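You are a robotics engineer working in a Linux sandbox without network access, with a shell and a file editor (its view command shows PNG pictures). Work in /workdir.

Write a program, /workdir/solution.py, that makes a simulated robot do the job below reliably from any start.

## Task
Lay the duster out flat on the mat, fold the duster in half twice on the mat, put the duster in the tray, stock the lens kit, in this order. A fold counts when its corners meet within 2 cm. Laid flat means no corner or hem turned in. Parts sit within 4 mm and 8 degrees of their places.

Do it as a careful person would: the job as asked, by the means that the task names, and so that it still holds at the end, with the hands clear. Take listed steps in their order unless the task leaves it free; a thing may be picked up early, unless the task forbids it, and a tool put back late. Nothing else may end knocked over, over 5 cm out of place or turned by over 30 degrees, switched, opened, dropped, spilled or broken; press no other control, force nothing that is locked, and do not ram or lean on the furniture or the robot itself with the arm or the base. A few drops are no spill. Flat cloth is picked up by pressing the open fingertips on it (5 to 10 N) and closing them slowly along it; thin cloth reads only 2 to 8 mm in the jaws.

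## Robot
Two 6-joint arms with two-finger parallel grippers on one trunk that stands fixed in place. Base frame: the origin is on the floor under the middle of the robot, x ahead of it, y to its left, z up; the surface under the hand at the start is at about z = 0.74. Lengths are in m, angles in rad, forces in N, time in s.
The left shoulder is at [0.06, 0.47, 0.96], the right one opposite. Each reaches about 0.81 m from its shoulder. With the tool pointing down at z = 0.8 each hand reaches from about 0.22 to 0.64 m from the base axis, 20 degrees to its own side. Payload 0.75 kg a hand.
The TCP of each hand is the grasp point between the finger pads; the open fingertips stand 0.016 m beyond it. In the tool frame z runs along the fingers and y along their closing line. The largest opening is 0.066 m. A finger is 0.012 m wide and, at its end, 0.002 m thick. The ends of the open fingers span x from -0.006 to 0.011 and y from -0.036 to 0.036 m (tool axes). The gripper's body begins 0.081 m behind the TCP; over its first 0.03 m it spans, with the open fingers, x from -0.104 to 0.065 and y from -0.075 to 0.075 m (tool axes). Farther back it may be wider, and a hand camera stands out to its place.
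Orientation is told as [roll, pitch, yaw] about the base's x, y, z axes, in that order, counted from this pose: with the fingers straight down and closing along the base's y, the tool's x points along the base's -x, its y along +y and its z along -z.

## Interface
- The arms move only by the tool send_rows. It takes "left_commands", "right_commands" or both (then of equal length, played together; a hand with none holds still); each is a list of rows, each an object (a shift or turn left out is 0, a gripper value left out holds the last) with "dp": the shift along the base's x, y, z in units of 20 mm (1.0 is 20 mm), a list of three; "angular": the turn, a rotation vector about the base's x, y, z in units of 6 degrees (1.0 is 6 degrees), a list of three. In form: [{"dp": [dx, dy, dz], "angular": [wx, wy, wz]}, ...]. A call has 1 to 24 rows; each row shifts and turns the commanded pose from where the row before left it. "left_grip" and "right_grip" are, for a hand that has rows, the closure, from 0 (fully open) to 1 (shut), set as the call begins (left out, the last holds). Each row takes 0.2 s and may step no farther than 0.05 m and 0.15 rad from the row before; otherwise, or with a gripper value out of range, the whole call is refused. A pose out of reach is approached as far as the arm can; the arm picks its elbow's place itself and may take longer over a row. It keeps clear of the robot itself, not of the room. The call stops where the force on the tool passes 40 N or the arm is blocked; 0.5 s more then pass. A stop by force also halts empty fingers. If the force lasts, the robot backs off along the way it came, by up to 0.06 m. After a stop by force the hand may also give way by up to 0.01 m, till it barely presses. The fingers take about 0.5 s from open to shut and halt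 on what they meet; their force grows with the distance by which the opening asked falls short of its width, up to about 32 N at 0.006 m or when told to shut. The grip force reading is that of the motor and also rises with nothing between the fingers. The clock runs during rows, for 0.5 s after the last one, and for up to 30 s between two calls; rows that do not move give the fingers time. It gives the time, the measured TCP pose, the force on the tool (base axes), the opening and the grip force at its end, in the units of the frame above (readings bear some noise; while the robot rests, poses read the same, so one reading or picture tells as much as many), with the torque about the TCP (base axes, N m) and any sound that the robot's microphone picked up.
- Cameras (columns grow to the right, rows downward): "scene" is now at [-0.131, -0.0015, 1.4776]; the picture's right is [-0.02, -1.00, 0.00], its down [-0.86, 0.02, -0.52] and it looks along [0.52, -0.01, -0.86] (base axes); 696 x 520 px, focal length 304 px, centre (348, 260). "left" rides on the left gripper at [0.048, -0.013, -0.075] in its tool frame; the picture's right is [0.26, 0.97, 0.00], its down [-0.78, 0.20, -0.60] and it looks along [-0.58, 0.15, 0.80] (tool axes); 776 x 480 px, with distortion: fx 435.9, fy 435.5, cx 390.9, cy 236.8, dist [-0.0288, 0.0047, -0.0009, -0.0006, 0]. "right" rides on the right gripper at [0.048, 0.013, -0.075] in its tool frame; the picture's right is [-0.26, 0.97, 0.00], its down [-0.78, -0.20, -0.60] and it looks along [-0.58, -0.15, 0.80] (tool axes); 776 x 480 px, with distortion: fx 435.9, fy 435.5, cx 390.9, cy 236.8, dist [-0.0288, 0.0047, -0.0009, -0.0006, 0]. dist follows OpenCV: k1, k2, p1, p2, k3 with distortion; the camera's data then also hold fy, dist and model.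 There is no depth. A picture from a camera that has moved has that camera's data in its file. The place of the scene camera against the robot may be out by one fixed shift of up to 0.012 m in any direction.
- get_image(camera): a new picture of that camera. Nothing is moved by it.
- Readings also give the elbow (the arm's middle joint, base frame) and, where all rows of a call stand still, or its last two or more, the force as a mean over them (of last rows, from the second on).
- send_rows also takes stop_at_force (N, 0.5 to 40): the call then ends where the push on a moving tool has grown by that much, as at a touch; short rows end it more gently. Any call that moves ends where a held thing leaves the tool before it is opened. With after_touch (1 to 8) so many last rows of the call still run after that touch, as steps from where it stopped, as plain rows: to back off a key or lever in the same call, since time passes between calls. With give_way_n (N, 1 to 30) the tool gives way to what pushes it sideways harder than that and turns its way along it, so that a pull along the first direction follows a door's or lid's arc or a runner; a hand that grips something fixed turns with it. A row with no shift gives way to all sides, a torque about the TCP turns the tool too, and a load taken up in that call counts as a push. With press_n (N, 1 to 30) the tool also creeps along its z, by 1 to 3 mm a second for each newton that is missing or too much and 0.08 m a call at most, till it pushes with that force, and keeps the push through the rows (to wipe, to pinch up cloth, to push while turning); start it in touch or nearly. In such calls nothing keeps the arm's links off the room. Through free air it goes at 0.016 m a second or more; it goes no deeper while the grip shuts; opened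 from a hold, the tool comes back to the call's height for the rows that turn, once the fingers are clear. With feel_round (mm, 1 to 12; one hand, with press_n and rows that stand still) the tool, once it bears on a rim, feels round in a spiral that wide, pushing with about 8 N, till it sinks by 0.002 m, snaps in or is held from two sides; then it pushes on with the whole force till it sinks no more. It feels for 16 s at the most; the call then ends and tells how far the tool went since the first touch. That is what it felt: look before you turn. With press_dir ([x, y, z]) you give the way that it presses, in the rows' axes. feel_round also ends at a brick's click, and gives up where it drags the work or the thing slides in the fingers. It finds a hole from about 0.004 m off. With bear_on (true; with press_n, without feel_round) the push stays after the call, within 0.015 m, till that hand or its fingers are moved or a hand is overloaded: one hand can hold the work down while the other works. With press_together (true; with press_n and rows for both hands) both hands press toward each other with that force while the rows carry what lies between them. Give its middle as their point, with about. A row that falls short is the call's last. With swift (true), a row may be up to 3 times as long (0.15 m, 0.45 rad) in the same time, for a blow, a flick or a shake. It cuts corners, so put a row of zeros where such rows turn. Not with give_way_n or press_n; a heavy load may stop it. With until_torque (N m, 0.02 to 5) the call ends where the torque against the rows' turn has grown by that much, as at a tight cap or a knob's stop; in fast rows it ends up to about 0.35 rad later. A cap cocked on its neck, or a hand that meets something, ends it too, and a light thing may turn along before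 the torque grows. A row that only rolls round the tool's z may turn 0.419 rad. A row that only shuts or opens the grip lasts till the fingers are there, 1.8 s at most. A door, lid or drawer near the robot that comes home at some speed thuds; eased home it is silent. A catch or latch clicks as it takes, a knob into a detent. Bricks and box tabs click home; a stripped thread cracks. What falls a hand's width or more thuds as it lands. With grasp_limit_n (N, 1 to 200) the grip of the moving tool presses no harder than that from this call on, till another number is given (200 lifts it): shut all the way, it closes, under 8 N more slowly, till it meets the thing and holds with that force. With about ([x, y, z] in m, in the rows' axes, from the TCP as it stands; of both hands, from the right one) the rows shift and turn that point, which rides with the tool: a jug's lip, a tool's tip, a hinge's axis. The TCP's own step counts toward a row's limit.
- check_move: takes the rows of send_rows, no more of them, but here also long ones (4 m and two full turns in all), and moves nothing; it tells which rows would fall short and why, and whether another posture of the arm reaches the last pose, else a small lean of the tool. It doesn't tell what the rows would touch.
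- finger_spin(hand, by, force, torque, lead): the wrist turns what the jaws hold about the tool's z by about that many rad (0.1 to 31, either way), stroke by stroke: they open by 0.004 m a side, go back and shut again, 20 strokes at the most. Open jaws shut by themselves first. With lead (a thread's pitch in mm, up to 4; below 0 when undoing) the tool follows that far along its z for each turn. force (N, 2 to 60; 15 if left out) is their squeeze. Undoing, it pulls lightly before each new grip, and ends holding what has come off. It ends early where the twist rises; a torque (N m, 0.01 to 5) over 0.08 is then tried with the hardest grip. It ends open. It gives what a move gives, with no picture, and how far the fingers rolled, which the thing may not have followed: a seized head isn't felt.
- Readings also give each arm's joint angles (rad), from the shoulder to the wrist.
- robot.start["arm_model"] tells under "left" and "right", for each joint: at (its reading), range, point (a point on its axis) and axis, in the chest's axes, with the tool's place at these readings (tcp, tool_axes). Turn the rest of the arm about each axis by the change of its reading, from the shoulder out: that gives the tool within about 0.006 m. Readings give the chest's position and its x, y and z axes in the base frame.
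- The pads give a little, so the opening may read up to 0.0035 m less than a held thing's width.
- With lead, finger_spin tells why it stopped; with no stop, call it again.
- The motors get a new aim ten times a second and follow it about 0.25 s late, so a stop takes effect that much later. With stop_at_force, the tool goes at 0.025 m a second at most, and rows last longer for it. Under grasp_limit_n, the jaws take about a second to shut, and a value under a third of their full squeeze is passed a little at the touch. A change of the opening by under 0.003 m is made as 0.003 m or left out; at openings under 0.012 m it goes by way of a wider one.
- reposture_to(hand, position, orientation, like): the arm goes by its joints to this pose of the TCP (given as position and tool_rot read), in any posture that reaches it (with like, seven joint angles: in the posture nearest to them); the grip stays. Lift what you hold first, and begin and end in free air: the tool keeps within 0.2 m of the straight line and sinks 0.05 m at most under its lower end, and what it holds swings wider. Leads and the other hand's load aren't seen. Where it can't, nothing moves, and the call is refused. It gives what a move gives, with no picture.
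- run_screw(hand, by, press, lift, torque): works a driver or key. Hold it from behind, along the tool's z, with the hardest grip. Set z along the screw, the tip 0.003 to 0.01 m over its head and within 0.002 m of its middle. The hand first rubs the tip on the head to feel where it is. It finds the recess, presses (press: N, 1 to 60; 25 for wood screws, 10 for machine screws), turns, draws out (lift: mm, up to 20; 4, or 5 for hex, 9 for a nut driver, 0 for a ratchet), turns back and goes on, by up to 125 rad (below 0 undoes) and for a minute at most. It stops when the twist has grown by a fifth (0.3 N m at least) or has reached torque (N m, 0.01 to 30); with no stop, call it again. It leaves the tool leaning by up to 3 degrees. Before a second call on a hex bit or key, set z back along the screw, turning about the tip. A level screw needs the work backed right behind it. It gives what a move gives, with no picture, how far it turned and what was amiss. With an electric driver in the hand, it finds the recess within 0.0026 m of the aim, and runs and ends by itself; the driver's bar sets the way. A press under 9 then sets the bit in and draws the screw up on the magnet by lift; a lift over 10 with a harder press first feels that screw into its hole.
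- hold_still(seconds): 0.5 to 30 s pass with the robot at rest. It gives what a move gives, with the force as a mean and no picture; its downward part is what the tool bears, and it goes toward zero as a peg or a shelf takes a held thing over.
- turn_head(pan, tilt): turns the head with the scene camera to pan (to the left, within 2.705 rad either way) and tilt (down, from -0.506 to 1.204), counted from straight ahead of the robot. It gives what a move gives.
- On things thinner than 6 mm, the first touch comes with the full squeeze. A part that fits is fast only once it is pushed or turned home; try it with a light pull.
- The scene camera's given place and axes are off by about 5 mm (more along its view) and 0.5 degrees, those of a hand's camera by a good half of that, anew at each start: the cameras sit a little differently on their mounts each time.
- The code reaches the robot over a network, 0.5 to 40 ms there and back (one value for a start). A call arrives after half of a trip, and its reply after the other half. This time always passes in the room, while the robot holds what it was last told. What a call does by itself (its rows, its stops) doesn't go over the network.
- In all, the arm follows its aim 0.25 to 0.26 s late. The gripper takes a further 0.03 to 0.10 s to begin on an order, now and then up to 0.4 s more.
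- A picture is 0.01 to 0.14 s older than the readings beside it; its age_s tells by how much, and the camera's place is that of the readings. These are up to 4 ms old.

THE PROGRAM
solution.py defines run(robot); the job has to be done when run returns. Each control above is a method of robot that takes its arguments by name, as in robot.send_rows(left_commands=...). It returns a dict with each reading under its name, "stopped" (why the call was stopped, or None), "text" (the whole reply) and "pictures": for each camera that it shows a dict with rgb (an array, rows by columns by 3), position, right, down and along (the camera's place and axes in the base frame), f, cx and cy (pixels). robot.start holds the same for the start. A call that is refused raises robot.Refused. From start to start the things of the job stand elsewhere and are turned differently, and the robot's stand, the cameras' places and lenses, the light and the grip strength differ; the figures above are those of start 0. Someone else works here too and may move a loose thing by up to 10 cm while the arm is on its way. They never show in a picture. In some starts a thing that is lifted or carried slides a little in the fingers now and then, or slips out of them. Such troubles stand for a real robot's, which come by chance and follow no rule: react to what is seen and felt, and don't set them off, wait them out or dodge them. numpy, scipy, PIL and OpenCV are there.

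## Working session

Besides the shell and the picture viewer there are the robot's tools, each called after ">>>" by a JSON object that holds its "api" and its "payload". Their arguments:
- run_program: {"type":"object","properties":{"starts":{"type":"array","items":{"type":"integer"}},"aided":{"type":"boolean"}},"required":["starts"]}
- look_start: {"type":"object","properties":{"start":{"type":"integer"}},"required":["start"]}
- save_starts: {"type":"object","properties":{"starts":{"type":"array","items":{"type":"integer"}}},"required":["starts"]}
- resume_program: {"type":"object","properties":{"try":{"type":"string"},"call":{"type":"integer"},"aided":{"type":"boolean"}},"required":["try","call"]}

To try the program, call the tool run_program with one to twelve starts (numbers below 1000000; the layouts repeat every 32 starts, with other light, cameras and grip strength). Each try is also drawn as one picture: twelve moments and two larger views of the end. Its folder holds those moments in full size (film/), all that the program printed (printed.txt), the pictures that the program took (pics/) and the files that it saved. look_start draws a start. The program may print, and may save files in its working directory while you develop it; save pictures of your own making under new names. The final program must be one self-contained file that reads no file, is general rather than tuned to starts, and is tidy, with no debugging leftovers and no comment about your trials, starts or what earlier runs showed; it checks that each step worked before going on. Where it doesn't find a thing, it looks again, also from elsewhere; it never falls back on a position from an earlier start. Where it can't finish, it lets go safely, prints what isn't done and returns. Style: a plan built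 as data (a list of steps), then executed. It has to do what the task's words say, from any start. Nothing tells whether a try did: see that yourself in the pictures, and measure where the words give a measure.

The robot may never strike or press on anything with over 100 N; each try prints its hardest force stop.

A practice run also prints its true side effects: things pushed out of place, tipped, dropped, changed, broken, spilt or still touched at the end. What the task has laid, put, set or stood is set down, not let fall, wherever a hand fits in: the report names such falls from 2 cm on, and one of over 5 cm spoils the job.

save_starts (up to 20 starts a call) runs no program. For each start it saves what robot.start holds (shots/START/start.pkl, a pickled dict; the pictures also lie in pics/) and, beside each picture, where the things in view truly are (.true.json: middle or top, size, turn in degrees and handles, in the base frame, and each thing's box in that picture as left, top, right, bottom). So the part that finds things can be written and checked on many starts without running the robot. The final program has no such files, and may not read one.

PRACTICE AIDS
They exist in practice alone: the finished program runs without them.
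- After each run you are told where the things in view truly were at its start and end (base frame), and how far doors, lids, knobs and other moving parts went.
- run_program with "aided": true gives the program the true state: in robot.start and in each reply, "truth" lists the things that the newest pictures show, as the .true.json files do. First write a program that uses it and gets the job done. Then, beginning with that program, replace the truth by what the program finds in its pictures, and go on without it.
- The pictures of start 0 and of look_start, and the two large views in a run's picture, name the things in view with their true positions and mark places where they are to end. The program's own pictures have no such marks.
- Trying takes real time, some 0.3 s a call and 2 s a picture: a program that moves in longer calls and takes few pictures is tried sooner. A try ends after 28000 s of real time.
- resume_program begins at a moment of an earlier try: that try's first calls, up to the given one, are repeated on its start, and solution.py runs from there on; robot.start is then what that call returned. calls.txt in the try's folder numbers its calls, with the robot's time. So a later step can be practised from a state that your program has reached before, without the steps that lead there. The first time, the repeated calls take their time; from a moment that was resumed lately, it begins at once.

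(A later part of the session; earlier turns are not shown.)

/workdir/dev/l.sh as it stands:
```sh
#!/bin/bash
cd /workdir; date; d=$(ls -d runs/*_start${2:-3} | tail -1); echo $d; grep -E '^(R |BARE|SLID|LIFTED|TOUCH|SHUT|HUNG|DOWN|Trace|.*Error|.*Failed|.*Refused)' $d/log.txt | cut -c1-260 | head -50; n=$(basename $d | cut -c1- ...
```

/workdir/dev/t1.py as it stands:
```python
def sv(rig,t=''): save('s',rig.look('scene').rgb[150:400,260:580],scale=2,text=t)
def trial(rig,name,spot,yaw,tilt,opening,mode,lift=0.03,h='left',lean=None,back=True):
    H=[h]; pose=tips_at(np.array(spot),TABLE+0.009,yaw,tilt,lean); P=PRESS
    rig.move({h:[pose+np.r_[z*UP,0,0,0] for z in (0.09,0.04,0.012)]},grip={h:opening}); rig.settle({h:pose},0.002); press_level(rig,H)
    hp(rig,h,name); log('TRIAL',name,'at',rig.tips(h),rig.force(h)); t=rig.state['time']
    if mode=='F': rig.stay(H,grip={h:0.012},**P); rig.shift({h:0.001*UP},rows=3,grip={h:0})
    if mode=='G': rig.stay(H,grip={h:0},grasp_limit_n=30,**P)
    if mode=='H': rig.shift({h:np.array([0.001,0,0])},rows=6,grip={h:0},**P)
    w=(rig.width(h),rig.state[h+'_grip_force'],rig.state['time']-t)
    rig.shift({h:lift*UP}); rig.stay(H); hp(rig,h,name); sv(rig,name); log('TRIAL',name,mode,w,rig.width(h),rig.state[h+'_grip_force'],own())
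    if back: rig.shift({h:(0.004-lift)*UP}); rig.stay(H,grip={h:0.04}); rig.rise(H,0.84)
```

```bash
cd /workdir; dev/l.sh
```

```text
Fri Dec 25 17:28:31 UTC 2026
runs/098_start3
R C0 [[0.596, 0.139, 0.743], [0.588, 0.139, 0.743], [0.281, 0.137, 0.744], [0.278, 0.136, 0.744]]
BARE [0.44, 0.144] 0.0 [[0.596, 0.139, 0.743], [0.588, 0.139, 0.743], [0.281, 0.137, 0.744], [0.278, 0.136, 0.744]]
SLID [[[0.157, -14.999], [5.196, -15.128], [-6.369, -18.753]]]
LIFTED [[-0.449, -10.524, 25.673]]
BARE [0.44, 0.144] 0.0156 [[0.596, 0.139, 0.744], [0.581, 0.134, 0.743], [0.298, 0.133, 0.742], [0.279, 0.136, 0.746]]
TOUCH ['left', [-3.3, 2.1], [0.7, 0.5, -0.1], [-6.2, 5.2, 11.7]] ['right', [-1.8, -16.9], [-0.8, 0.4, 0.0], [-3.7, -4.3, 7.5]]
TOUCH ['left', [1.6, 2.1], [-0.2, -0.4, 0.2], [-5.6, 2.9, 9.5]] ['right', [0.6, 0.1], [-0.2, 0.4, -0.3], [-1.1, -3.1, 8.3]]
TOUCH ['left', [-0.9, -0.5], [-0.0, 0.3, -0.2], [-4.9, 3.5, 9.3]]
SHUT 48 left 0.0016 32.8 [0.441, 0.131, 0.747] 0.0 [[0.56, 0.157, 0.743], [0.534, 0.139, 0.743], [0.319, 0.12, 0.742], [0.285, 0.131, 0.746]]
SHUT 49 right 0.0046 8.5 [0.438, 0.005, 0.752] 0.7 [[0.56, 0.157, 0.743], [0.534, 0.139, 0.743], [0.319, 0.12, 0.742], [0.285, 0.131, 0.746]]
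HUNG [[0.527, 0.161, 0.791], [0.553, 0.12, 0.782], [0.497, 0.077, 0.801], [0.528, 0.123, 0.76]] 0.1175 0.1285 [0.0016, 0.0019]
DOWN 53 [[0.458, 0.158, 0.742], [0.469, 0.111, 0.742], [0.457, 0.085, 0.745], [0.491, 0.118, 0.741]] 0.1181
R end [[0.458, 0.156, 0.741], [0.468, 0.11, 0.742], [0.457, 0.085, 0.741], [0.491, 0.117, 0.741]] [[47.0, 51.0, 71.0], 0.26, 0.771]
(1920, 876)
```

View /workdir/pics/a.png

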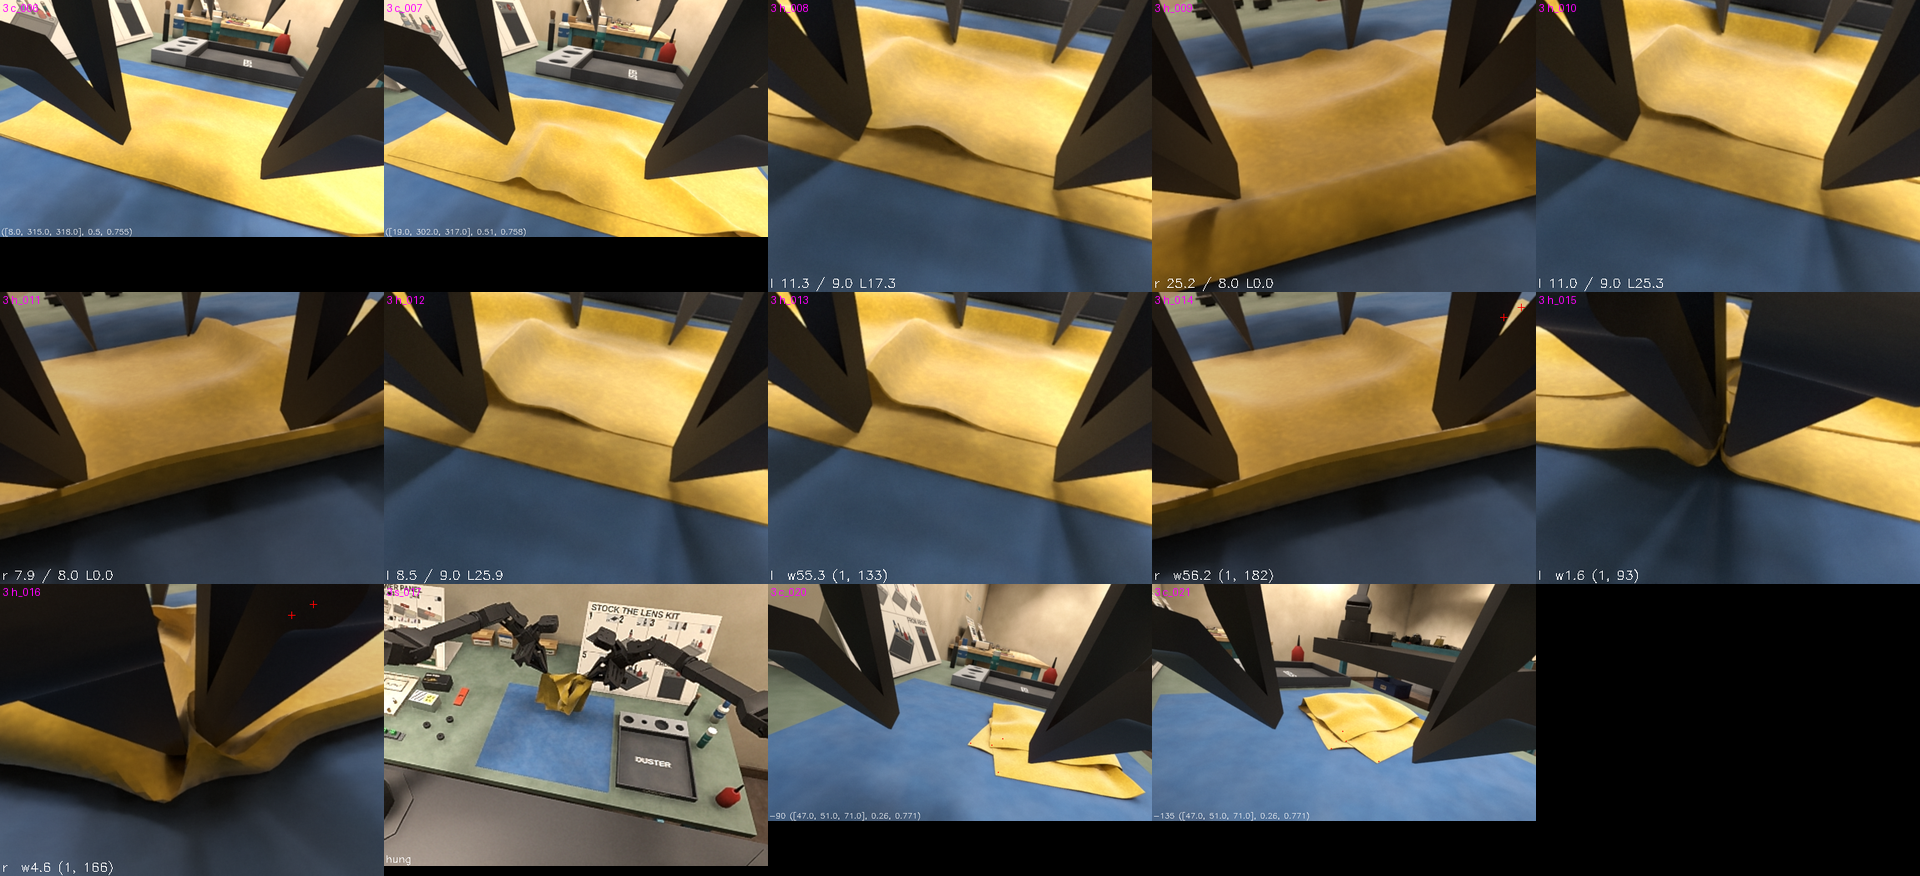

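```bash
cd /workdir/dev; ls -ltr --time-style=+%H:%M *.py | awk '{print $6,$7,$5}' | tr '\n' ';'; echo; grep -h '"""' e?.py f1.py x?.py y?.py z?.py w*.py lib?.py t1.py p1.py | sort | uniq -c | sort -rn | cut -c1-200 | head -40; ls -d ../runs/*_start* | sed 's/.*runs.//; s/_start.*//' | uniq -c | tr -s ' ' | tr '\n' ','
```

```text
02:37 e1.py 741;02:38 e2.py 819;02:38 mont.py 794;02:42 lib0.py 2984;02:46 e3.py 1124;02:49 lib1.py 5462;02:54 lib2.py 5577;02:54 vis1.py 1608;02:54 e4.py 4154;02:58 grid.py 830;03:00 job1.py 6105;03:00 e5.py 326;03:08 e6.py 2811;03:16 e7.py 3701;03:20 lib3.py 993;03:20 e8.py 1875;03:27 m.py 1217;03:39 xl.py 1250;03:39 x3.py 1181;03:47 x4.py 69;04:01 x5.py 673;04:36 x6.py 132;05:13 grips.py 882;06:44 slide.py 1436;06:50 x7.py 102;07:06 k1.py 2825;07:24 k2.py 220;07:59 y0.py 695;08:05 y1.py 1318;08:08 y2.py 1821;08:13 y3.py 595;08:22 y4.py 1516;08:41 y6.py 117;08:46 c.py 1008;08:46 y5.py 199;08:56 y7.py 595;09:14 z1.py 1036;09:18 z2.py 1500;09:21 z3.py 2202;09:26 off.py 427;09:27 z4.py 1648;09:31 z5.py 1900;09:40 z6.py 891;09:46 z7.py 1418;09:55 t1.py 998;09:57 z8.py 1059;10:42 lays.py 851;10:44 tri.py 834;10:45 cal.py 353;10:45 w1.py 820;11:32 air.py 1243;12:15 hang.py 935;12:18 sq.py 873;12:50 pick.py 1124;12:53 f2.py 1168;13:50 w2.py 1374;13:56 f1.py 1306;13:59 w3.py 2854;14:04 w4.py 2538;14:12 w5.py 1247;14:20 w6.py 1172;14:24 w7.py 3051;14:33 w8.py 1319;14:37 w9.py 2057;14:42 w10.py 1249;15:22 seg.py 1163;15:26 w11.py 821;15:29 w12.py 1402;15:39 w13.py 2949;15:49 w14.py 3289;16:02 p1.py 1536;16:18 w15.py 121;16:27 x1.py 1385;16:31 x2.py 1843;17:12 cl.py 928;17:13 f3.py 2187;17:16 le.py 1875;17:21 f4.py 1501;
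      1     """goal: hand -> (p,yaw,tilt) as it should read"""
      1     """fingers lean by tilt toward azimuth az; spin about the fingers (deg)"""
      1     """How far the lower layer shows beyond the upper one, whose edge is a thin dark line."""
      1         """each hand: a waypoint (p,yaw,tilt) or a list of them"""
      1         """each hand: a waypoint (p,tilt,spin) or a list of them"""
 1 002, 1 004, 1 005, 4 006, 6 007, 4 008, 6 009, 6 010, 1 011, 4 012, 1 013, 1 014, 1 015, 1 016, 1 017, 6 018, 1 019, 1 020, 6 021, 8 022, 1 023, 1 024, 1 025, 1 026, 1 027, 1 028, 1 029, 1 030, 1 031, 1 032, 1 033, 1 034, 1 035, 6 036, 6 037, 8 038, 8 039, 1 040, 1 041, 1 042, 1 043, 1 044, 1 045, 1 046, 1 047, 1 048, 1 049, 1 050, 1 051, 1 052, 1 053, 1 054, 1 055, 1 056, 1 057, 1 058, 1 059, 1 060, 1 061, 1 062, 1 063, 1 064, 1 065, 1 066, 10 067, 1 068, 12 069, 12 070, 12 071, 12 072, 1 073, 1 074, 1 075, 1 076, 1 077, 1 078, 1 079, 1 080, 1 081, 1 082, 12 083, 1 084, 1 085, 1 086, 1 087, 1 088, 1 089, 1 090, 1 091, 1 092, 1 093, 1 094, 1 095, 1 096, 12 097, 1 098,
```

```bash
cd /workdir/dev; for f in y0 y1 y2 y4 z2 z3 z5; do echo "#### $f"; cat $f.py | cut -c1-220; done; grep -n "def \|^#" job1.py | head -30
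```

```text
#### y0
def spread_of():
    c=own(); return (np.linalg.norm(c[:,None,:2]-c[:,:2],axis=2).max()*1000).round(), ((c-[*c[0,:2],TABLE])*1000).round().astype(int).tolist()
def carry_in(rig,mat,w,course=[(0.03,0.79),(0.2,0.82),(0.5,0.82),(0.8,0.805),(0.95,0.78),(1,0.76)],lean=None):
    goal=mat+[-0.06,-0.325]; end=goal+[0,-0.079+0.015]; p=rig.tips('right')[:2]
    for share,z in course:
        rig.move({'right':tips_at(p+share*(end-p),z,0,w[1],lean)},step=0.015)
        if share in (0.2,0.8): sv(rig,str(share)); log('SPREAD',spread_of())
    rig.stay(RIGHT,grip={'right':0.015}); rig.rise(RIGHT,0.88); rig.park(); sv(rig); log('SPREAD',spread_of(),TRUTH['duster']['centre'],TRUTH['duster']['top_z'])
#### y1
def clamp(rig,hand,edge,outward,wrist,opening=0.045,step_up=0.003,out=0.008):
    touch_down(rig,{hand:edge+outward*(out-opening/2)},{hand:wrist},opening)
    sign=-np.sign(rig.tool(hand)[1][:2,1]@outward)
    def roll(w): return sign*min(20,np.degrees(np.arcsin(min(1,step_up/w))))
    rock(rig,{hand:roll(opening)},2); rock(rig,{hand:roll(opening)},1)
    inner=rig.tips(hand)[:2]-outward*opening/2
    for width in np.r_[np.arange(opening-0.007,0.005,-0.007),0]:
        way=(inner+outward*width/2-rig.tips(hand)[:2])@outward*outward
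        spin=at(towards(rig.pose(hand)[3]),0)*np.radians(roll(width+1e-4)-roll_of(rig,hand))
        way=at(way,0)-np.cross(spin,FINGERTIP*rig.tool(hand)[1][:,2])
        rig.send({hand:[(way/2,spin/2)]*2+[(np.zeros(3),np.zeros(3))]},grip={hand:width},**PRESS)
        if width<0.032: hp(rig,hand,f'{roll_of(rig,hand):.1f}/{roll(width+1e-4):.1f}')
    rig.stay([hand],grip={hand:0},grasp_limit_n=30,**PRESS)
def run(robot):
    rig,mat=resumed(robot); sheet=sheet_seen(rig,mat,'twice'); log('SPREAD',spread_of())
    fl,fr,nr,nl=sheet.corners; edge=(fr+nr)/2; out=towards(heading(fr-nr)-90)
    w=wrist_for('right',edge-0.015*out,heading(fr-nr),20)[1:]
    rig.move({'right':tips_at(edge,0.88,*w)})
    clamp(rig,'right',edge,out,w); log('SPREAD',spread_of()); carry_in(rig,mat,w)
#### y2
def trail2(rig, along, end, way, run, wrists, over=8, gather=0.025):
    right, line = rig.tips("right")[:2], (rig.tips("left") - rig.tips("right"))[:2]
    width, begun = norm(line) + 0.002, heading(line)
    stations = [crest_poses(right, begun, width, 0.92, wrists)]
    stations += [crest_poses(right + share * (end - run * way - right), begun + share * (along - begun), width, 0.92, wrists) for share in np.linspace(0, 1, 7)[1:]]
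    rig.move({hand: [station[hand] for station in stations] for hand in HANDS}, step=0.025)
    log("SPREAD hung", spread_of(), span(rig), width)
    course = [(1, 0.145, 0), (0.75, 0.118, 5), (0.45, 0.075, 12), (0.2, 0.035, 18), (0, 0.014, 20)]
    stations = [crest_poses(end - share * run * way, along, width, TABLE + height, wrists, -tilt * way * over / 20) for share, height, tilt in course]
    rig.move({hand: [station[hand] for station in stations] for hand in HANDS}, step=0.015)
    sv(rig,'down'); log("SPREAD down", spread_of(), span(rig))
    last=crest_poses(end, along, width-gather, TABLE + 0.010, wrists, -way * over)
    rig.move(last,step=0.01); rig.settle(last, 0.004)
    sv(rig,'gathered'); hp(rig,'right'); log("SPREAD gathered", spread_of(), span(rig))
    rig.stay(HANDS, grip=dict.fromkeys(HANDS, 0.02))
    rig.shift({hand: at(0.02 * way, 0.01) for hand in HANDS}, step=0.01)
    rig.rise(HANDS, 0.86)
def run(robot):
    rig,mat=resumed(robot)
    trail2(rig, 90, np.array([mat[0] - 0.13, 0.016]), towards(180), 0.2, {"left": (-180, -36), "right": (0, 36)})
    sheet=sheet_seen(rig,mat,'twice'); sv(rig); log('SPREAD',spread_of(),TRUTH['duster']['top_z'])
    fl,fr,nr,nl=sheet.corners; edge=(nl+nr)/2
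    pose=viewpoint(edge,TABLE,0,15); rig.move({'right':[np.r_[pose[:2],0.88,pose[3:]],pose]},grip={'right':FULL_OPENING}); save('h',rig.look('right').rgb)
#### y4
RIGHT=['right']
def take_arch(rig,spot,tilt=20,opening=0.055):
    pose=tips_at(spot,TABLE+0.006,0,tilt)
    rig.move({'right':[pose+np.r_[z*UP,0,0,0] for z in (0.1,0.05,0.015)]},grip={'right':opening})
    rig.settle({'right':pose},0.002); hp(rig,'right')
    rig.stay(RIGHT,grip={'right':0},grasp_limit_n=30); rig.stay(RIGHT,rows=3); hp(rig,'right'); log('SPREAD closed',spread_of())
def run(robot):
    rig,mat=resumed(robot); log('SPREAD',spread_of())
    spot=np.array([0.332,0.068]); take_arch(rig,spot)
    goal=mat+[-0.06,-0.325]
    if MODE=='A':
        end=goal-[0.072,0]
        rig.move({'right':[tips_at(spot+[0.02,0],0.80,0,15),tips_at(spot+[0.08,0],0.93,0,5)]},step=0.02); sv(rig,'hung'); log('SPREAD',spread_of())
        rig.move({'right':tips_at(end+[0.165,0],0.93,0,5)},step=0.02)
        for sh,z,t in [(1,0.15,5),(0.8,0.125,10),(0.45,0.08,20),(0.2,0.04,28),(0,0.012,30)]:
            rig.move({'right':tips_at(end+[0.165*sh,0],TABLE+0.003+z,0,t)},step=0.015)
            if sh in (0.8,0): sv(rig,str(sh)); log('SPREAD',spread_of())
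    else:
        end=goal-[0,0.068]
        for p,z,yaw in [(spot+[0,-0.02],0.775,15),(spot+[0.03,-0.07],0.80,50),(np.array([goal[0],-0.06]),0.815,85),(np.array([goal[0],-0.13]),0.81,90),(end+[0,0.015],0.785,90),(end,0.757,90)]:
            rig.move({'right':tips_at(p,z,yaw,20)},step=0.015); sv(rig,str(z)); log('SPREAD',spread_of())
    rig.stay(RIGHT,grip={'right':0.02}); rig.rise(RIGHT,0.88); rig.park(); sv(rig); log('SPREAD',spread_of(),TRUTH['duster'])
#### z2
MAXCALLS[0]=200
def run(robot):
    rig,mat=resumed(robot)
    sheet = sheet_seen(rig, mat, "once")
    along = heading(np.sum(sheet.corners * [[1], [-1], [-1], [1]], axis=0))
    wrists = {"left": (along - 180, 30), "right": (along, 32)}
    middles = side_middles(rig, sheet, wrists)
    views = look_closely(rig, middles, wrists)
    across=towards(along)
    spots = {hand: border_in(views[hand], middles[hand], SIDE_OF[hand] * across) for hand in HANDS}
    log("MARK", _calls[0], spots, along)
    rig.move({"left": tips_at(spots["left"] + 0.01 * across, TABLE + 0.05, *wrists["left"])})
    touch_down(rig, {"right": spots["right"] + 0.05 * across}, wrists, FULL_OPENING, 0.006)
    slide(rig, "right", -0.017 * across)
    rig.shift({"right": 0.035 * UP})
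    rig.move({'right':viewpoint(spots['right']+0.03*across,TABLE+0.03,along,35)})
    log("MARK", _calls[0])
    for depth in (0.007,0.009,0.006):
        land_on_border(rig, "left", spots["left"], across, wrists["left"], depth)
        shut_on(rig, ["left"])
        if rig.width('left')>0.0005: break
        rig.shift({"left": 0.03 * UP})
    log("MARK", _calls[0]); sv(rig); save('h',rig.look('right').rgb)
    p=rig.tips('left')[:2]
    for h,dy in [(0.05,0),(0.07,0),(0.09,0.0)]:
        pose=tips_at(p+dy*across,TABLE+h,*wrists['left'])
        rig.move({'left':pose},step=0.01); rig.settle({'left':pose},0.004)
        log("MARK", _calls[0],h,rig.tips('left'),own()); sv(rig,str(h)); save('h',rig.look('right').rgb,text=str(h))
#### z3
MAXCALLS[0]=200
def margin_in(view, point, outward, z):
    """How far the lower layer shows beyond the upper one, whose edge is a thin dark line."""
    border = border_in(view, point, outward, z)
    depths = np.arange(-0.002, 0.04, 0.0002)
    line = border - depths[:, None] * outward
    light = read_at(log_colours(view).mean(2), view, np.c_[line, np.full(len(line), z)][:, None])[:, 0]
    dip = np.minimum(np.roll(light, 10), np.roll(light, -10)) - light
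    dip[(depths < 0.002) | (depths > 0.037)] = 0
    return depths[np.nanargmax(dip)], np.nanmax(dip)
def mg(rig,spot,across):
    p,axes=rig.tool('left'); v=rig.look('left')
    for s in (-0.05,-0.04,-0.015,0.015,0.04,0.05):
        try: log('MARGIN',s,margin_in(v,spot+s*axes[:2,1],across,TABLE+0.004))
        except Failed: pass
def run(robot):
    rig,mat=resumed(robot); along=90.43; across=towards(along)
    wrists = {"left": (along - 180, 30), "right": (along, 32)}
    spots={'left': np.array([0.443, 0.166]), 'right': np.array([0.446, 0.025])}
    p=rig.tips('left')[:2]
    rig.stay(['left'],grip={'left':0.03}); rig.shift({'left':at(0.015*across,0.03)},grip={'left':FULL_OPENING}); rig.stay(['left'])
    save('h',rig.look('left').rgb); log('released',own())
    touch_down(rig, {"left": p - 0.024 * across}, wrists, FULL_OPENING, 0.004); hp(rig,'left')
    slide(rig,'left',0.018*across); hp(rig,'left'); sv(rig)
    log("MARK", _calls[0],rig.tips('left'))
    low=rig.pose('left'); rig.shift({'left':0.02*UP}); rig.stay(['left']); hp(rig,'left')
    low[2]+=0.005
    rig.settle({'left':low},0.002); log('at',rig.tips('left'),rig.force('left')); hp(rig,'left')
    rig.stay(['left'],grip={'left':0},grasp_limit_n=30); rig.stay(['left'],rows=2); hp(rig,'left'); log('CLAMPED',own(),_calls[0])
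    land_on_border(rig, "right", spots["right"] - 0.005 * across, -across, wrists["right"], 0.0045)
    shut_on(rig,['right']); log("MARK", _calls[0]); sv(rig)
    end = np.array([mat[0] - 0.13, rig.tips("right")[1]])
    trail_down(rig, 90, end, towards(180), 0.2, {"left": (-180, -35), "right": (0, 35)}, 8)
    log('MARK',_calls[0]); leave_crest(rig,towards(180)); sheet_seen(rig,mat,'twice'); sv(rig); log('SPREAD',spread_of())
#### z5
MAXCALLS[0]=200
def run(robot):
    rig,mat=resumed(robot)
    sheet = sheet_seen(rig, mat, "once")
    along = heading(np.sum(sheet.corners * [[1], [-1], [-1], [1]], axis=0))
    wrists = {"left": (along - 180, 30), "right": (along, 32)}
    middles = side_middles(rig, sheet, wrists)
    views = look_closely(rig, middles, wrists)
    across=towards(along)
    spots = {hand: border_in(views[hand], middles[hand], SIDE_OF[hand] * across) for hand in HANDS}
    log("MARK", _calls[0], spots, along)
    steep={"left": (along - 180, 40), "right": (along, 42)}
    rig.move({'left':viewpoint(spots['left'],TABLE+0.02,along-180,40)})
    top=spots['left']-0.06*across
    touch_down(rig, {"right": top}, steep, FOLD_OPENING, 0.003)
    shut_on(rig,['right']); hp(rig,'left'); log("MARK", _calls[0])
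    home=rig.pose('right')
    up=home+np.r_[-0.02*across,0.03,0,0,0]
    rig.move({'right':up},step=0.01); rig.settle({'right':up},0.004); hp(rig,'left'); sv(rig); log('UP',own(),_calls[0])
    land_on_border(rig, "left", spots["left"], across, steep["left"], 0.008)
    shut_on(rig, ["left"]); log("MARK", _calls[0]); sv(rig)
    back=home+np.r_[0.0*across,0.015,0,0,0]
    rig.move({'right':back},step=0.01); rig.settle({'right':back},0.003); hp(rig,'left'); hp(rig,'right'); log('BACK',own(),_calls[0])
    rig.stay(['right'],grip={'right':0.03}); rig.shift({'right':at(-0.03*across,0.03)}); rig.stay(['right']); hp(rig,'right'); sv(rig); log('FREE',own(),_calls[0])
    land_on_border(rig, "right", spots["right"] - 0.008 * across, -across, wrists["right"], 0.0055)
    shut_on(rig,['right']); log("MARK", _calls[0]); sv(rig)
    end = np.array([mat[0] - 0.13, rig.tips("right")[1]])
    trail_down(rig, 90, end, towards(180), 0.2, {"left": (-180, -35), "right": (0, 35)}, 8)
    log('MARK',_calls[0]); leave_crest(rig,towards(180)); sheet_seen(rig,mat,'twice'); sv(rig); log('SPREAD',spread_of())
3:def outline(m,centre,half,res):
6:def vertices(K):
14:    def __init__(s,robot):
22:    def mat(s): return s.mat0+s.off[:2]
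23:    def look(s,tag):
33:    def px(s,p): return tuple(int(x) for x in ((s.mat+0.3-p[:2])/0.0015)[::-1])
34:    def mark(s,*P):
37:    def wrist(s,h,p,line):
47:    def refine(s,h,p,d):
55:    def pinch(s,G,opening=0.04,inset=0.016):
58:        def tcp(h,p,z): return at(p,z)-0.016*rot(*W[h])[:,2]
70:    def pair(s,first):
85:    def both(s,x,z,w,yr,yaw=70):
87:    def path(s,*ws,**kw):
90:    def stretch(s,x,z,yr):
99:    def lay_away(s):
```

```bash
cd /workdir/dev; for f in w3 w4 w7 w13; do echo "#### $f"; cat $f.py | cut -c1-200; done
```

```text
#### w3
MAXCALLS[0]=120
V=dict(end_yaw=90,end_tilt=35)
def rel(c0): return ((own()-c0)*1000).round().astype(int).tolist()
def bigpic(rig,h,text):
    v=rig.look(h); im=v.rgb.copy(); _dots(v,own(),im,(255,0,0)); save('c',im,text=text); dump('view',(v.rgb,v.position,v.axes,v.lens,v.distortion,own(),rig.tips(h))); return v
def clamp_corner(rig,hand,sheet,index,depth):
    point=sheet.corners[index]
    inward=unit(sum(unit(sheet.corners[(index+step)%4]-point) for step in (-1,1)))
    wrists={hand:(heading(inward),25)}
    corner=corner_in(look_closely(rig,{hand:point},wrists)[hand],point,-inward)
    touch_down(rig,{hand:corner+depth*inward},wrists,0.062,0.002)
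    shut_on(rig,[hand]); return corner
def pair(left,right,z,yaw,tilt):
    return {h:tips_at(p,z,-SIDE_OF[h]*yaw,tilt,-SIDE_OF[h]*90) for h,p in zip(HANDS,(left,right))}
def go(rig,stations,step=0.02): rig.move({h:[s[h] for s in stations] for h in HANDS},step=step)
def run(robot):
    rig,mat=resumed(robot); sheet=sheet_seen(rig,mat,'once'); log('R C0',own()); c0=own()
    cl=clamp_corner(rig,'left',sheet,3,0.023); L=rig.tips('left')[:2]; log('R shut',rel(c0))
    rig.move({'left':tips_at(L+[0.008,-0.004],TABLE+0.03,-45,25)},step=0.01,grasp_limit_n=200); bigpic(rig,'left','lift'); log('R lift',rel(c0))
    rig.move({'left':tips_at(L+[0.008,-0.004],TABLE+0.025,-65,45,-85)},step=0.01)
    cr=clamp_corner(rig,'right',sheet,2,0.02); R=rig.tips('right')[:2]; log('R right',rel(c0),L,R,span(rig)); sv(rig,'both')
    line=L-R; x=min(R[0],0.55-0.158)
    go(rig,[pair(L+[0.01,0],R+[0.01,0],TABLE+0.04,55,35),pair(R+[0.05,0]+line,R+[0.05,0],TABLE+0.135,55,35)]); rig.stay(HANDS,grasp_limit_n=200)
    bigpic(rig,'left','top'); bigpic(rig,'right','top'); sv(rig,'top'); log('R top',rel(c0),rig.tips('left'),rig.tips('right'))
    c=own(); F=c[np.argsort(-c[:,0])[:2],:2].mean(0)
    end=F+[-0.016,-0.016]
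    def st(back,h,yaw): return pair(end-[back,0],end-[back,0]-line,TABLE+h,yaw,35)
    go(rig,[st(0.142,0.125,55),st(0.09,0.10,55)]); rig.stay(HANDS)
    bigpic(rig,'left','mid'); sv(rig,'mid'); log('R mid',rel(c0),rig.tips('left'),rig.tips('right'))
    c=own(); F=c[np.argsort(-c[:,0])[:2],:2].mean(0); end=F+[-0.016,-0.016]
    y=V['end_yaw']
    go(rig,[st(0.045,0.06,(55+y)/2),st(0.012,0.03,y),st(0,0.018,y)],0.012); go(rig,[st(0,0.018,y)])
    bigpic(rig,'left','down'); bigpic(rig,'right','down'); log('R down',((own()-at(F,TABLE))*1000).round().tolist(),rig.tips('left')-at(F,TABLE),rig.tips('right')-at(F,TABLE))
    rig.stay(HANDS,grip=dict.fromkeys(HANDS,0.03)); bigpic(rig,'left','open'); log('R open',((own()-at(F,TABLE))*1000).round().tolist())
    rig.shift({h:np.array([0.015,0.01*SIDE_OF[h],0.03]) for h in HANDS},step=0.01); rig.rise(HANDS,0.86)
    bigpic(rig,'left','away'); sheet_seen(rig,mat,'after'); log('R end',((own()-at(F,TABLE))*1000).round().tolist(),gaps())
#### w4
MAXCALLS[0]=120
def rel(c0): return ((own()-c0)*1000).round().astype(int).tolist()
def bigpic(rig,h,text):
    v=rig.look(h); im=v.rgb.copy(); _dots(v,own(),im,(255,0,0)); save('c',im,text=text); return v
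def pair(left,right,z,yaw,tilt):
    return {h:tips_at(p,z,-SIDE_OF[h]*yaw,tilt,-SIDE_OF[h]*90) for h,p in zip(HANDS,(left,right))}
def go(rig,stations,step=0.02): rig.move({h:[s[h] for s in stations] for h in HANDS},step=step)
def run(robot):
    rig,mat=resumed(robot); sheet=sheet_seen(rig,mat,'once'); log('R C0',own()); c0=own()
    W={'left':(-90,33),'right':(90,33)}; idx={'left':3,'right':2}; w=0.036; out=0.006
    views=look_closely(rig,{h:sheet.corners[idx[h]] for h in HANDS},W)
    C={h:corner_in(views[h],sheet.corners[idx[h]],np.array([-1.,SIDE_OF[h]])) for h in HANDS}
    touch_down(rig,{h:C[h]+[w/2-out,-SIDE_OF[h]*0.016] for h in HANDS},W,w,0.002)
    for h in HANDS: bigpic(rig,h,'down')
    rig.shift({h:np.array([w/2-0.004,0,0]) for h in HANDS},rows=4,grip=dict.fromkeys(HANDS,0),grasp_limit_n=30,**PRESS); rig.stay(HANDS,**PRESS)
    for h in HANDS: bigpic(rig,h,'shut')
    L,R=rig.tips('left')[:2],rig.tips('right')[:2]; log('R shut',rel(c0),C,L,R,[rig.width(h) for h in HANDS]); line=L-R
    rig.shift({h:np.array([0.01,0,0.035]) for h in HANDS},step=0.01,grasp_limit_n=200)
    for h in HANDS: bigpic(rig,h,'lift')
    log('R lift',rel(c0),[rig.width(h) for h in HANDS])
    go(rig,[pair(R+[0.07,0]+line,R+[0.07,0],TABLE+0.135,90,35)]); rig.stay(HANDS)
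    bigpic(rig,'left','top'); sv(rig,'top'); log('R top',rel(c0),rig.tips('left'),rig.tips('right'))
    c=own(); F=c[np.argsort(-c[:,0])[:2],:2].mean(0)
    end=F+[-0.03,-0.016]
    def st(back,h,yaw=90): return pair(end-[back,0],end-[back,0]-line,TABLE+h,yaw,35)
    go(rig,[st(0.128,0.125),st(0.08,0.10)]); rig.stay(HANDS)
    bigpic(rig,'left','mid'); sv(rig,'mid'); log('R mid',rel(c0),rig.tips('left'),rig.tips('right'))
    go(rig,[st(0.04,0.06),st(0.012,0.03),st(0,0.018)],0.012); go(rig,[st(0,0.018)])
    bigpic(rig,'left','down'); bigpic(rig,'right','down'); log('R down',((own()-at(F,TABLE))*1000).round().tolist(),rig.tips('left')-at(F,TABLE),rig.tips('right')-at(F,TABLE))
    rig.stay(HANDS,grip=dict.fromkeys(HANDS,0.03)); bigpic(rig,'left','open'); log('R open',((own()-at(F,TABLE))*1000).round().tolist())
    rig.shift({h:np.array([0.015,0.01*SIDE_OF[h],0.03]) for h in HANDS},step=0.01); rig.rise(HANDS,0.86)
    bigpic(rig,'left','away'); sheet_seen(rig,mat,'after'); log('R end',((own()-at(F,TABLE))*1000).round().tolist(),gaps())
#### w7
MAXCALLS[0]=120
V=dict(end_yaw=90,end_tilt=35,a=0.028,b=0.022,h=0.012,roll=0,opening=0.04,away=(0.02,0.005,0.012))
def rel(c0): return ((own()-c0)*1000).round().astype(int).tolist()
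def bigpic(rig,h,text):
    v=rig.look(h); im=v.rgb.copy(); _dots(v,own(),im,(255,0,0)); save('c',im,text=text); dump('view',(v.rgb,v.position,v.axes,v.lens,v.distortion,own(),rig.tips(h))); return v
def clamp_corner(rig,hand,sheet,index,depth,tilt,opening):
    point=sheet.corners[index]
    inward=unit(sum(unit(sheet.corners[(index+step)%4]-point) for step in (-1,1)))
    wrists={hand:(heading(inward),tilt)}
    corner=corner_in(look_closely(rig,{hand:point},wrists)[hand],point,-inward)
    touch_down(rig,{hand:corner+depth*inward},wrists,opening,0.002); press_level(rig,[hand])
    shut_on(rig,[hand]); return corner
def pair(left,right,z,yaw,tilt,roll=0):
    return {h:leant(tips_at(p,z,-SIDE_OF[h]*yaw,tilt,-SIDE_OF[h]*90),np.array([roll,0])) for h,p in zip(HANDS,(left,right))}
def go(rig,stations,step=0.02,**o): rig.move({h:[s[h] for s in stations] for h in HANDS},step=step,**o)
def run(robot):
    rig,mat=resumed(robot); sheet=sheet_seen(rig,mat,'once'); log('R C0',own()); c0=own()
    cl=clamp_corner(rig,'left',sheet,3,0.018,-5,0.048); L=rig.tips('left')[:2]; log('R shut',rel(c0),L-cl)
    rig.move({'left':[tips_at(L,TABLE+0.015,-45,0),tips_at(L+[0.004,0],TABLE+0.015,-65,42,-85)]},step=0.01,grip={'left':0},grasp_limit_n=200); log('R lean',rel(c0))
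    cr=clamp_corner(rig,'right',sheet,2,0.012,20,0.05); R=rig.tips('right')[:2]; log('R right',rel(c0),L,R,R-cr,span(rig))
    line=unit(L-R)*0.112
    go(rig,[pair(R+[0.01,0]+line,R+[0.01,0],TABLE+0.04,55,35),pair(R+[0.06,0]+line,R+[0.06,0],TABLE+0.125,55,35)],grip=dict.fromkeys(HANDS,0),grasp_limit_n=200)
    c=own(); F=c[np.argsort(-c[:,0])[:2],:2].mean(0); end=F-[V['a'],V['b']]
    def st(back,h,yaw,roll=0): return pair(end-[back,0],end-[back,0]-line,TABLE+h,yaw,V['end_tilt'],roll)
    go(rig,[st(0.13,0.125,55),st(0.075,0.095,55)]); rig.stay(HANDS)
    v=bigpic(rig,'left','mid'); sv(rig,'mid'); log('R mid',rel(c0),rig.tips('left'),rig.tips('right')); log('R seen',corner_in(v,F,np.array([1.,1])),own())
    c=own(); F=c[np.argsort(-c[:,0])[:2],:2].mean(0); end=F-[V['a'],V['b']]
    y=V['end_yaw']; last=st(0,V['h'],y,V['roll'])
    go(rig,[st(0.04,0.055,(55+y)/2),st(0.012,0.025,y,V['roll']),last],0.012); rig.settle(last,0.002)
    bigpic(rig,'left','down'); bigpic(rig,'right','down'); log('R down',((own()-at(F,TABLE))*1000).round().tolist(),rig.tips('left')-at(F,TABLE),rig.tips('right')-at(F,TABLE))
    rig.stay(HANDS,grip=dict.fromkeys(HANDS,V['opening'])); bigpic(rig,'left','open'); bigpic(rig,'right','open'); log('R open',((own()-at(F,TABLE))*1000).round().tolist())
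    rig.shift({h:np.array(V['away'])*[1,SIDE_OF[h],1] for h in HANDS},step=0.007); bigpic(rig,'left','away'); rig.rise(HANDS,0.86)
    sh=sheet_seen(rig,mat,'after'); look_closely(rig,{'left':F},{'left':(-90,35)}); bigpic(rig,'left','end'); log('R end',((own()-at(F,TABLE))*1000).round().tolist(),gaps())
#### w13
MAXCALLS[0]=220
def rel(c0): return ((own()-c0)*1000).round().astype(int).tolist()
def big(rig,h,text):
    v=rig.look(h); save('c',v.rgb,text=text); dump('view',(v.rgb,v.position,v.axes,v.lens,v.distortion,own(),rig.tips(h))); return v
def land_on_ledge(rig, point, outward, wrist):
    hand='left'
    def aim(_):
        p, axes = rig.tool(hand); view = rig.look(hand); c = p + lowest_edge(axes)
        border, ledge = beside(view, point, outward, c[2]); depth=np.clip(ledge/2-0.0005,0.0025,0.006)
        save("h", view.rgb[::-1, ::-1][130:480, 160:620], [], f"{(border - c[:2]) @ outward * 1000:.1f} / {depth * 1000:.1f} L{ledge*1000:.1f}")
        return border - depth * outward
    touch_down(rig, {hand: point - 0.003 * outward}, {hand: wrist}, FOLD_OPENING, (0.001, 0.002), aim)
def run(robot):
    rig,mat=resumed(robot); rig.look('scene'); c0=own(); log('R C0',c0)
    sheet = sheet_seen(rig, mat, "once"); along = heading_across(sheet); across = towards(along)
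    right, deeper = wrist_at_right(sheet.corners[1:3].mean(0) + 0.005 * across, along, 32)
    wrists = {"left": (along - 180, 30), "right": right}; wrist=wrists['left']
    borders = side_spots(rig, sheet, wrists); point=borders['left']
    rig.move({'right':tips_at(borders['right']-0.08*across,0.83,*right)})
    for _ in range(5):
        rig.move({"left": tips_at(point, TABLE + 0.03, *wrist)}, grip={"left": FOLD_OPENING})
        point, ledge = beside(big(rig,'left','bare'), point, across); log('R ledge',ledge,rel(c0))
        if ledge > 0.007: break
        touch_down(rig, {"left": point - 0.016 * across}, {"left": wrist}, FOLD_OPENING, (0.005, 0.008))
        slide(rig, "left", (ledge - 0.011) * across)
        rig.shift({"left": 0.02 * UP})
    land_on_ledge(rig,point,across,wrist); shut_on(rig,['left']); log('R B',rig.width('left'),rel(c0)); at0=rig.pose('left'); log('R mark',_calls[0],at0)
    rig.stay(['left'],grip={'left':0.03}); hp(rig,'left','open'); rig.shift({'left':at(0.01*across,0.03)}); big(rig,'left','up'); log('R up',rel(c0))
    rig.move({"left": viewpoint(point + 0.04 * across, TABLE + 0.03, along - 180, 40)}); big(rig,'left','away')
    take_border(rig, "right", borders["right"] - 0.008 * across, -across, wrists["right"], 0.005 + deeper); big(rig,'left','right'); log('R right',rig.width('right'),rel(c0)); log('R mark',_calls[0])
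    pose=at0+np.r_[-0.008*across,0.004,0,0,0]
    rig.move({'left':[pose+np.r_[0.01*across,0.03,0,0,0],pose]},grip={'left':0.04},step=0.01); rig.settle({'left':pose}); hp(rig,'left','over')
    rig.stay(['left'],grip={'left':0},grasp_limit_n=200); rig.stay(['left']); hp(rig,'left','regrip'); log('R regrip',rig.width('left'),rig.pose('left')-pose,rel(c0))
    end = np.array([mat[0] - 0.13, rig.tips("right")[1]])
    trail_down(rig, 90, end, towards(180), 0.2, {"left": (-180, -35), "right": (right[0] - along, 35)}, 8)
    sh=sheet_seen(rig,mat,'end'); log('R end',own(),gaps()); closeups(rig,mat)
```

```bash
cd /workdir; for n in 074 075 076 077 078 079 080 081 082; do echo "## $n"; grep -E '^(R (shut|right|mid|down|open|end|lean)|SHUT)' runs/${n}_start3/log.txt | cut -c1-210; done; cat dev/m.py
```

```text
## 074
## 075
SHUT 16 left 0.002 33.3 [0.302, 0.115, 0.746] [[0.584, 0.145, 0.742], [0.577, 0.145, 0.743], [0.284, 0.13, 0.764], [0.287, 0.136, 0.751]]
R shut [[-12, 6, -1], [-11, 6, 0], [3, -7, 20], [9, 0, 7]]
SHUT 32 right 0.0028 5.8 [0.304, 0.02, 0.751] [[0.584, 0.139, 0.742], [0.568, 0.14, 0.742], [0.309, 0.126, 0.793], [0.308, 0.124, 0.779]]
R right [[-12, 0, -1], [-20, 1, -1], [28, -11, 49], [30, -12, 35]] [0.302, 0.115] [0.304, 0.02] 0.0875
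R mid [[-12, 0, -1], [-20, 1, -1], [185, 2, 123], [187, 2, 107]] [0.476, 0.117, 0.851] [0.478, 0.036, 0.854]
R down [[8.0, -1.0, 2.0], [-6.0, 1.0, 1.0], [-19.0, 1.0, 35.0], [-13.0, 1.0, 19.0]] [-0.015, -0.022, 0.021] [-0.015, -0.104, 0.02]
R open [[8.0, -1.0, 1.0], [-6.0, 1.0, 1.0], [-7.0, -4.0, 50.0], [-10.0, 3.0, 16.0]]
R end [[8.0, -1.0, 1.0], [-6.0, 1.0, 1.0], [56.0, -2.0, 13.0], [13.0, 1.0, 9.0]] [[43.0, 48.0, 62.0], 0.27, 0.783]
## 076
R shut [[-3, -5, 1], [-6, -5, 0], [21, -4, 0], [12, -10, 7]] {'left': [0.281, 0.144], 'right': [0.283, -0.005]} [0.303, 0.117] [0.301, 0.023] [0.0019, 0.0018]
R mid [[-3, -5, 1], [-6, -5, 0], [196, -11, 104], [99, -112, 9]] [0.479, 0.11, 0.853] [0.477, 0.031, 0.857]
R down [[6.0, 0.0, 3.0], [-5.0, 0.0, 2.0], [-31.0, -6.0, 16.0], [-176.0, -106.0, 13.0]] [-0.029, -0.021, 0.022] [-0.033, -0.105, 0.017]
R open [[6.0, 0.0, 2.0], [-5.0, 0.0, 2.0], [-20.0, -3.0, 17.0], [-177.0, -106.0, 12.0]]
R end [[6.0, 0.0, 2.0], [-5.0, 0.0, 2.0], [-18.0, -2.0, 17.0], [-176.0, -107.0, 16.0]] [[190.0, 202.0, 211.0], 0.27, 0.769]
## 077
R shut [[0, 0, 0], [0, 0, 0], [8, 3, 8], [1, 0, 2]] 0.0018 -6.0853 [0.329, 0.127, 0.743]
R shut [[0, -1, 2], [-3, -21, 11], [14, 16, -4], [1, 0, 1]] 0.0017 -3.8635 [0.564, 0.132, 0.744]
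R shut [[0, 0, 0], [3, 3, 0], [22, 17, 0], [0, 0, 1]] 0.0009 -10.0099 [0.41, 0.141, 0.744]
R shut [[0, 0, 0], [4, 3, -2], [0, 5, 0], [0, 0, 0]] 0.0016 -6.5189 [0.5, 0.134, 0.744]
## 078
R shut [[-5, 3, -1], [-4, 2, 0], [-1, -12, 4], [1, -11, -4]] 0.0019 0.4445 [0.288, 0.12, 0.741]
R shut [[-10, 5, 0], [-8, 4, 0], [-1, -3, 5], [-2, -5, 10]] 0.0031 -1.8472 [0.293, 0.119, 0.742]
R shut [[0, 0, 0], [0, 0, 0], [4, -3, 11], [5, -8, 8]] 0.0014 0.0812 [0.295, 0.122, 0.742]
## 079
SHUT 18 left 0.0015 32.5 [0.293, 0.124, 0.743] [[0.595, 0.139, 0.744], [0.582, 0.142, 0.742], [0.281, 0.134, 0.757], [0.281, 0.137, 0.746]]
R shut [[-1, 0, 1], [-6, 3, -1], [0, -3, 13], [3, 1, 2]] [0.012, -0.012]
R lean [[-1, 0, 1], [-8, 4, -1], [12, -1, 16], [2, 3, 2]]
SHUT 35 right 0.0022 33.4 [0.299, 0.019, 0.75] [[0.594, 0.132, 0.743], [0.578, 0.136, 0.742], [0.293, 0.136, 0.759], [0.277, 0.129, 0.746]]
R right [[-2, -7, 0], [-10, -3, -1], [12, -1, 15], [-1, -7, 2]] [0.293, 0.124] [0.299, 0.019] [0.016, 0.014] 0.102
R mid [[-2, -7, 0], [-9, -3, -1], [199, -18, 104], [189, -146, 22]] [0.49, 0.104, 0.846] [0.496, 0.008, 0.85]
R down [[7.0, -2.0, 2.0], [-7.0, 2.0, 1.0], [-31.0, -13.0, 11.0], [-94.0, -143.0, 11.0]] [-0.03, -0.029, 0.012] [-0.022, -0.128, 0.015]
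R open [[7.0, -2.0, 3.0], [-8.0, 3.0, 1.0], [-33.0, -14.0, 5.0], [-94.0, -143.0, 12.0]]
R end [[7.0, -2.0, 3.0], [-7.0, 3.0, 1.0], [-35.0, -13.0, 7.0], [-92.0, -146.0, 10.0]] [[144.0, 172.0, 175.0], 0.22, 0.779]
## 080
## 081
## 082
SHUT 53 right 0.0023 8.4 [0.445, -0.001, 0.752] [[0.596, 0.136, 0.743], [0.595, 0.124, 0.743], [0.288, 0.122, 0.743], [0.28, 0.123, 0.745]]
R right [[0, -3, -1], [-1, -3, 1], [1, -12, 0], [1, -13, 0]]
SHUT 77 left 0.0029 11.0 [0.444, 0.134, 0.747] [[0.586, 0.141, 0.742], [0.582, 0.135, 0.743], [0.307, 0.137, 0.744], [0.299, 0.138, 0.745]]
R end [[0.477, 0.147, 0.743], [0.469, 0.14, 0.745], [0.458, 0.146, 0.741], [0.47, 0.144, 0.741]] [[12.0, 13.0, 19.0], 0.27, 0.759]
import sys,glob,os,re
from PIL import Image, ImageDraw
# m.py run cols width prefixes [first last] : montage in shooting order; cols=0 gives one row per start
run,cols,w,pre=sys.argv[1],int(sys.argv[2]),int(sys.argv[3]),sys.argv[4].split(',')
lo,hi=(int(sys.argv[5]),int(sys.argv[6])) if len(sys.argv)>5 else (0,999)
ds=[d for r in run.split(',') for d in sorted(glob.glob('/workdir/runs/'+(r+'_*' if '_' not in r else r.replace('_','_start'))),key=lambda d:int(d.split('start')[1]))]
num=lambda f:int(f[-7:-4])
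rows=[sorted([f for p in pre for f in glob.glob(f'{d}/{p}_[0-9][0-9][0-9].png') if lo<=num(f)<=hi],key=num) for d in ds]
if cols: rows=[r[i:i+cols] for r in rows for i in range(0,len(r),cols)]
rows=[r for r in rows if r]
def load(f):
    im=Image.open(f).convert('RGB'); im=im.resize((w,int(im.size[1]*w/im.size[0])),Image.LANCZOS)
    ImageDraw.Draw(im).text((3,2),f.split('start')[1].replace('/',' ')[:-4],fill=(255,0,255)); return im
ims=[[load(f) for f in r] for r in rows]; hs=[max(i.size[1] for i in r) for r in ims]
W=Image.new('RGB',(w*max(map(len,rows)),sum(hs)))
for y,r in enumerate(ims):
    for x,im in enumerate(r): W.paste(im,(x*w,sum(hs[:y])))
W.save('/workdir/pics/a.png'); print(W.size)
```

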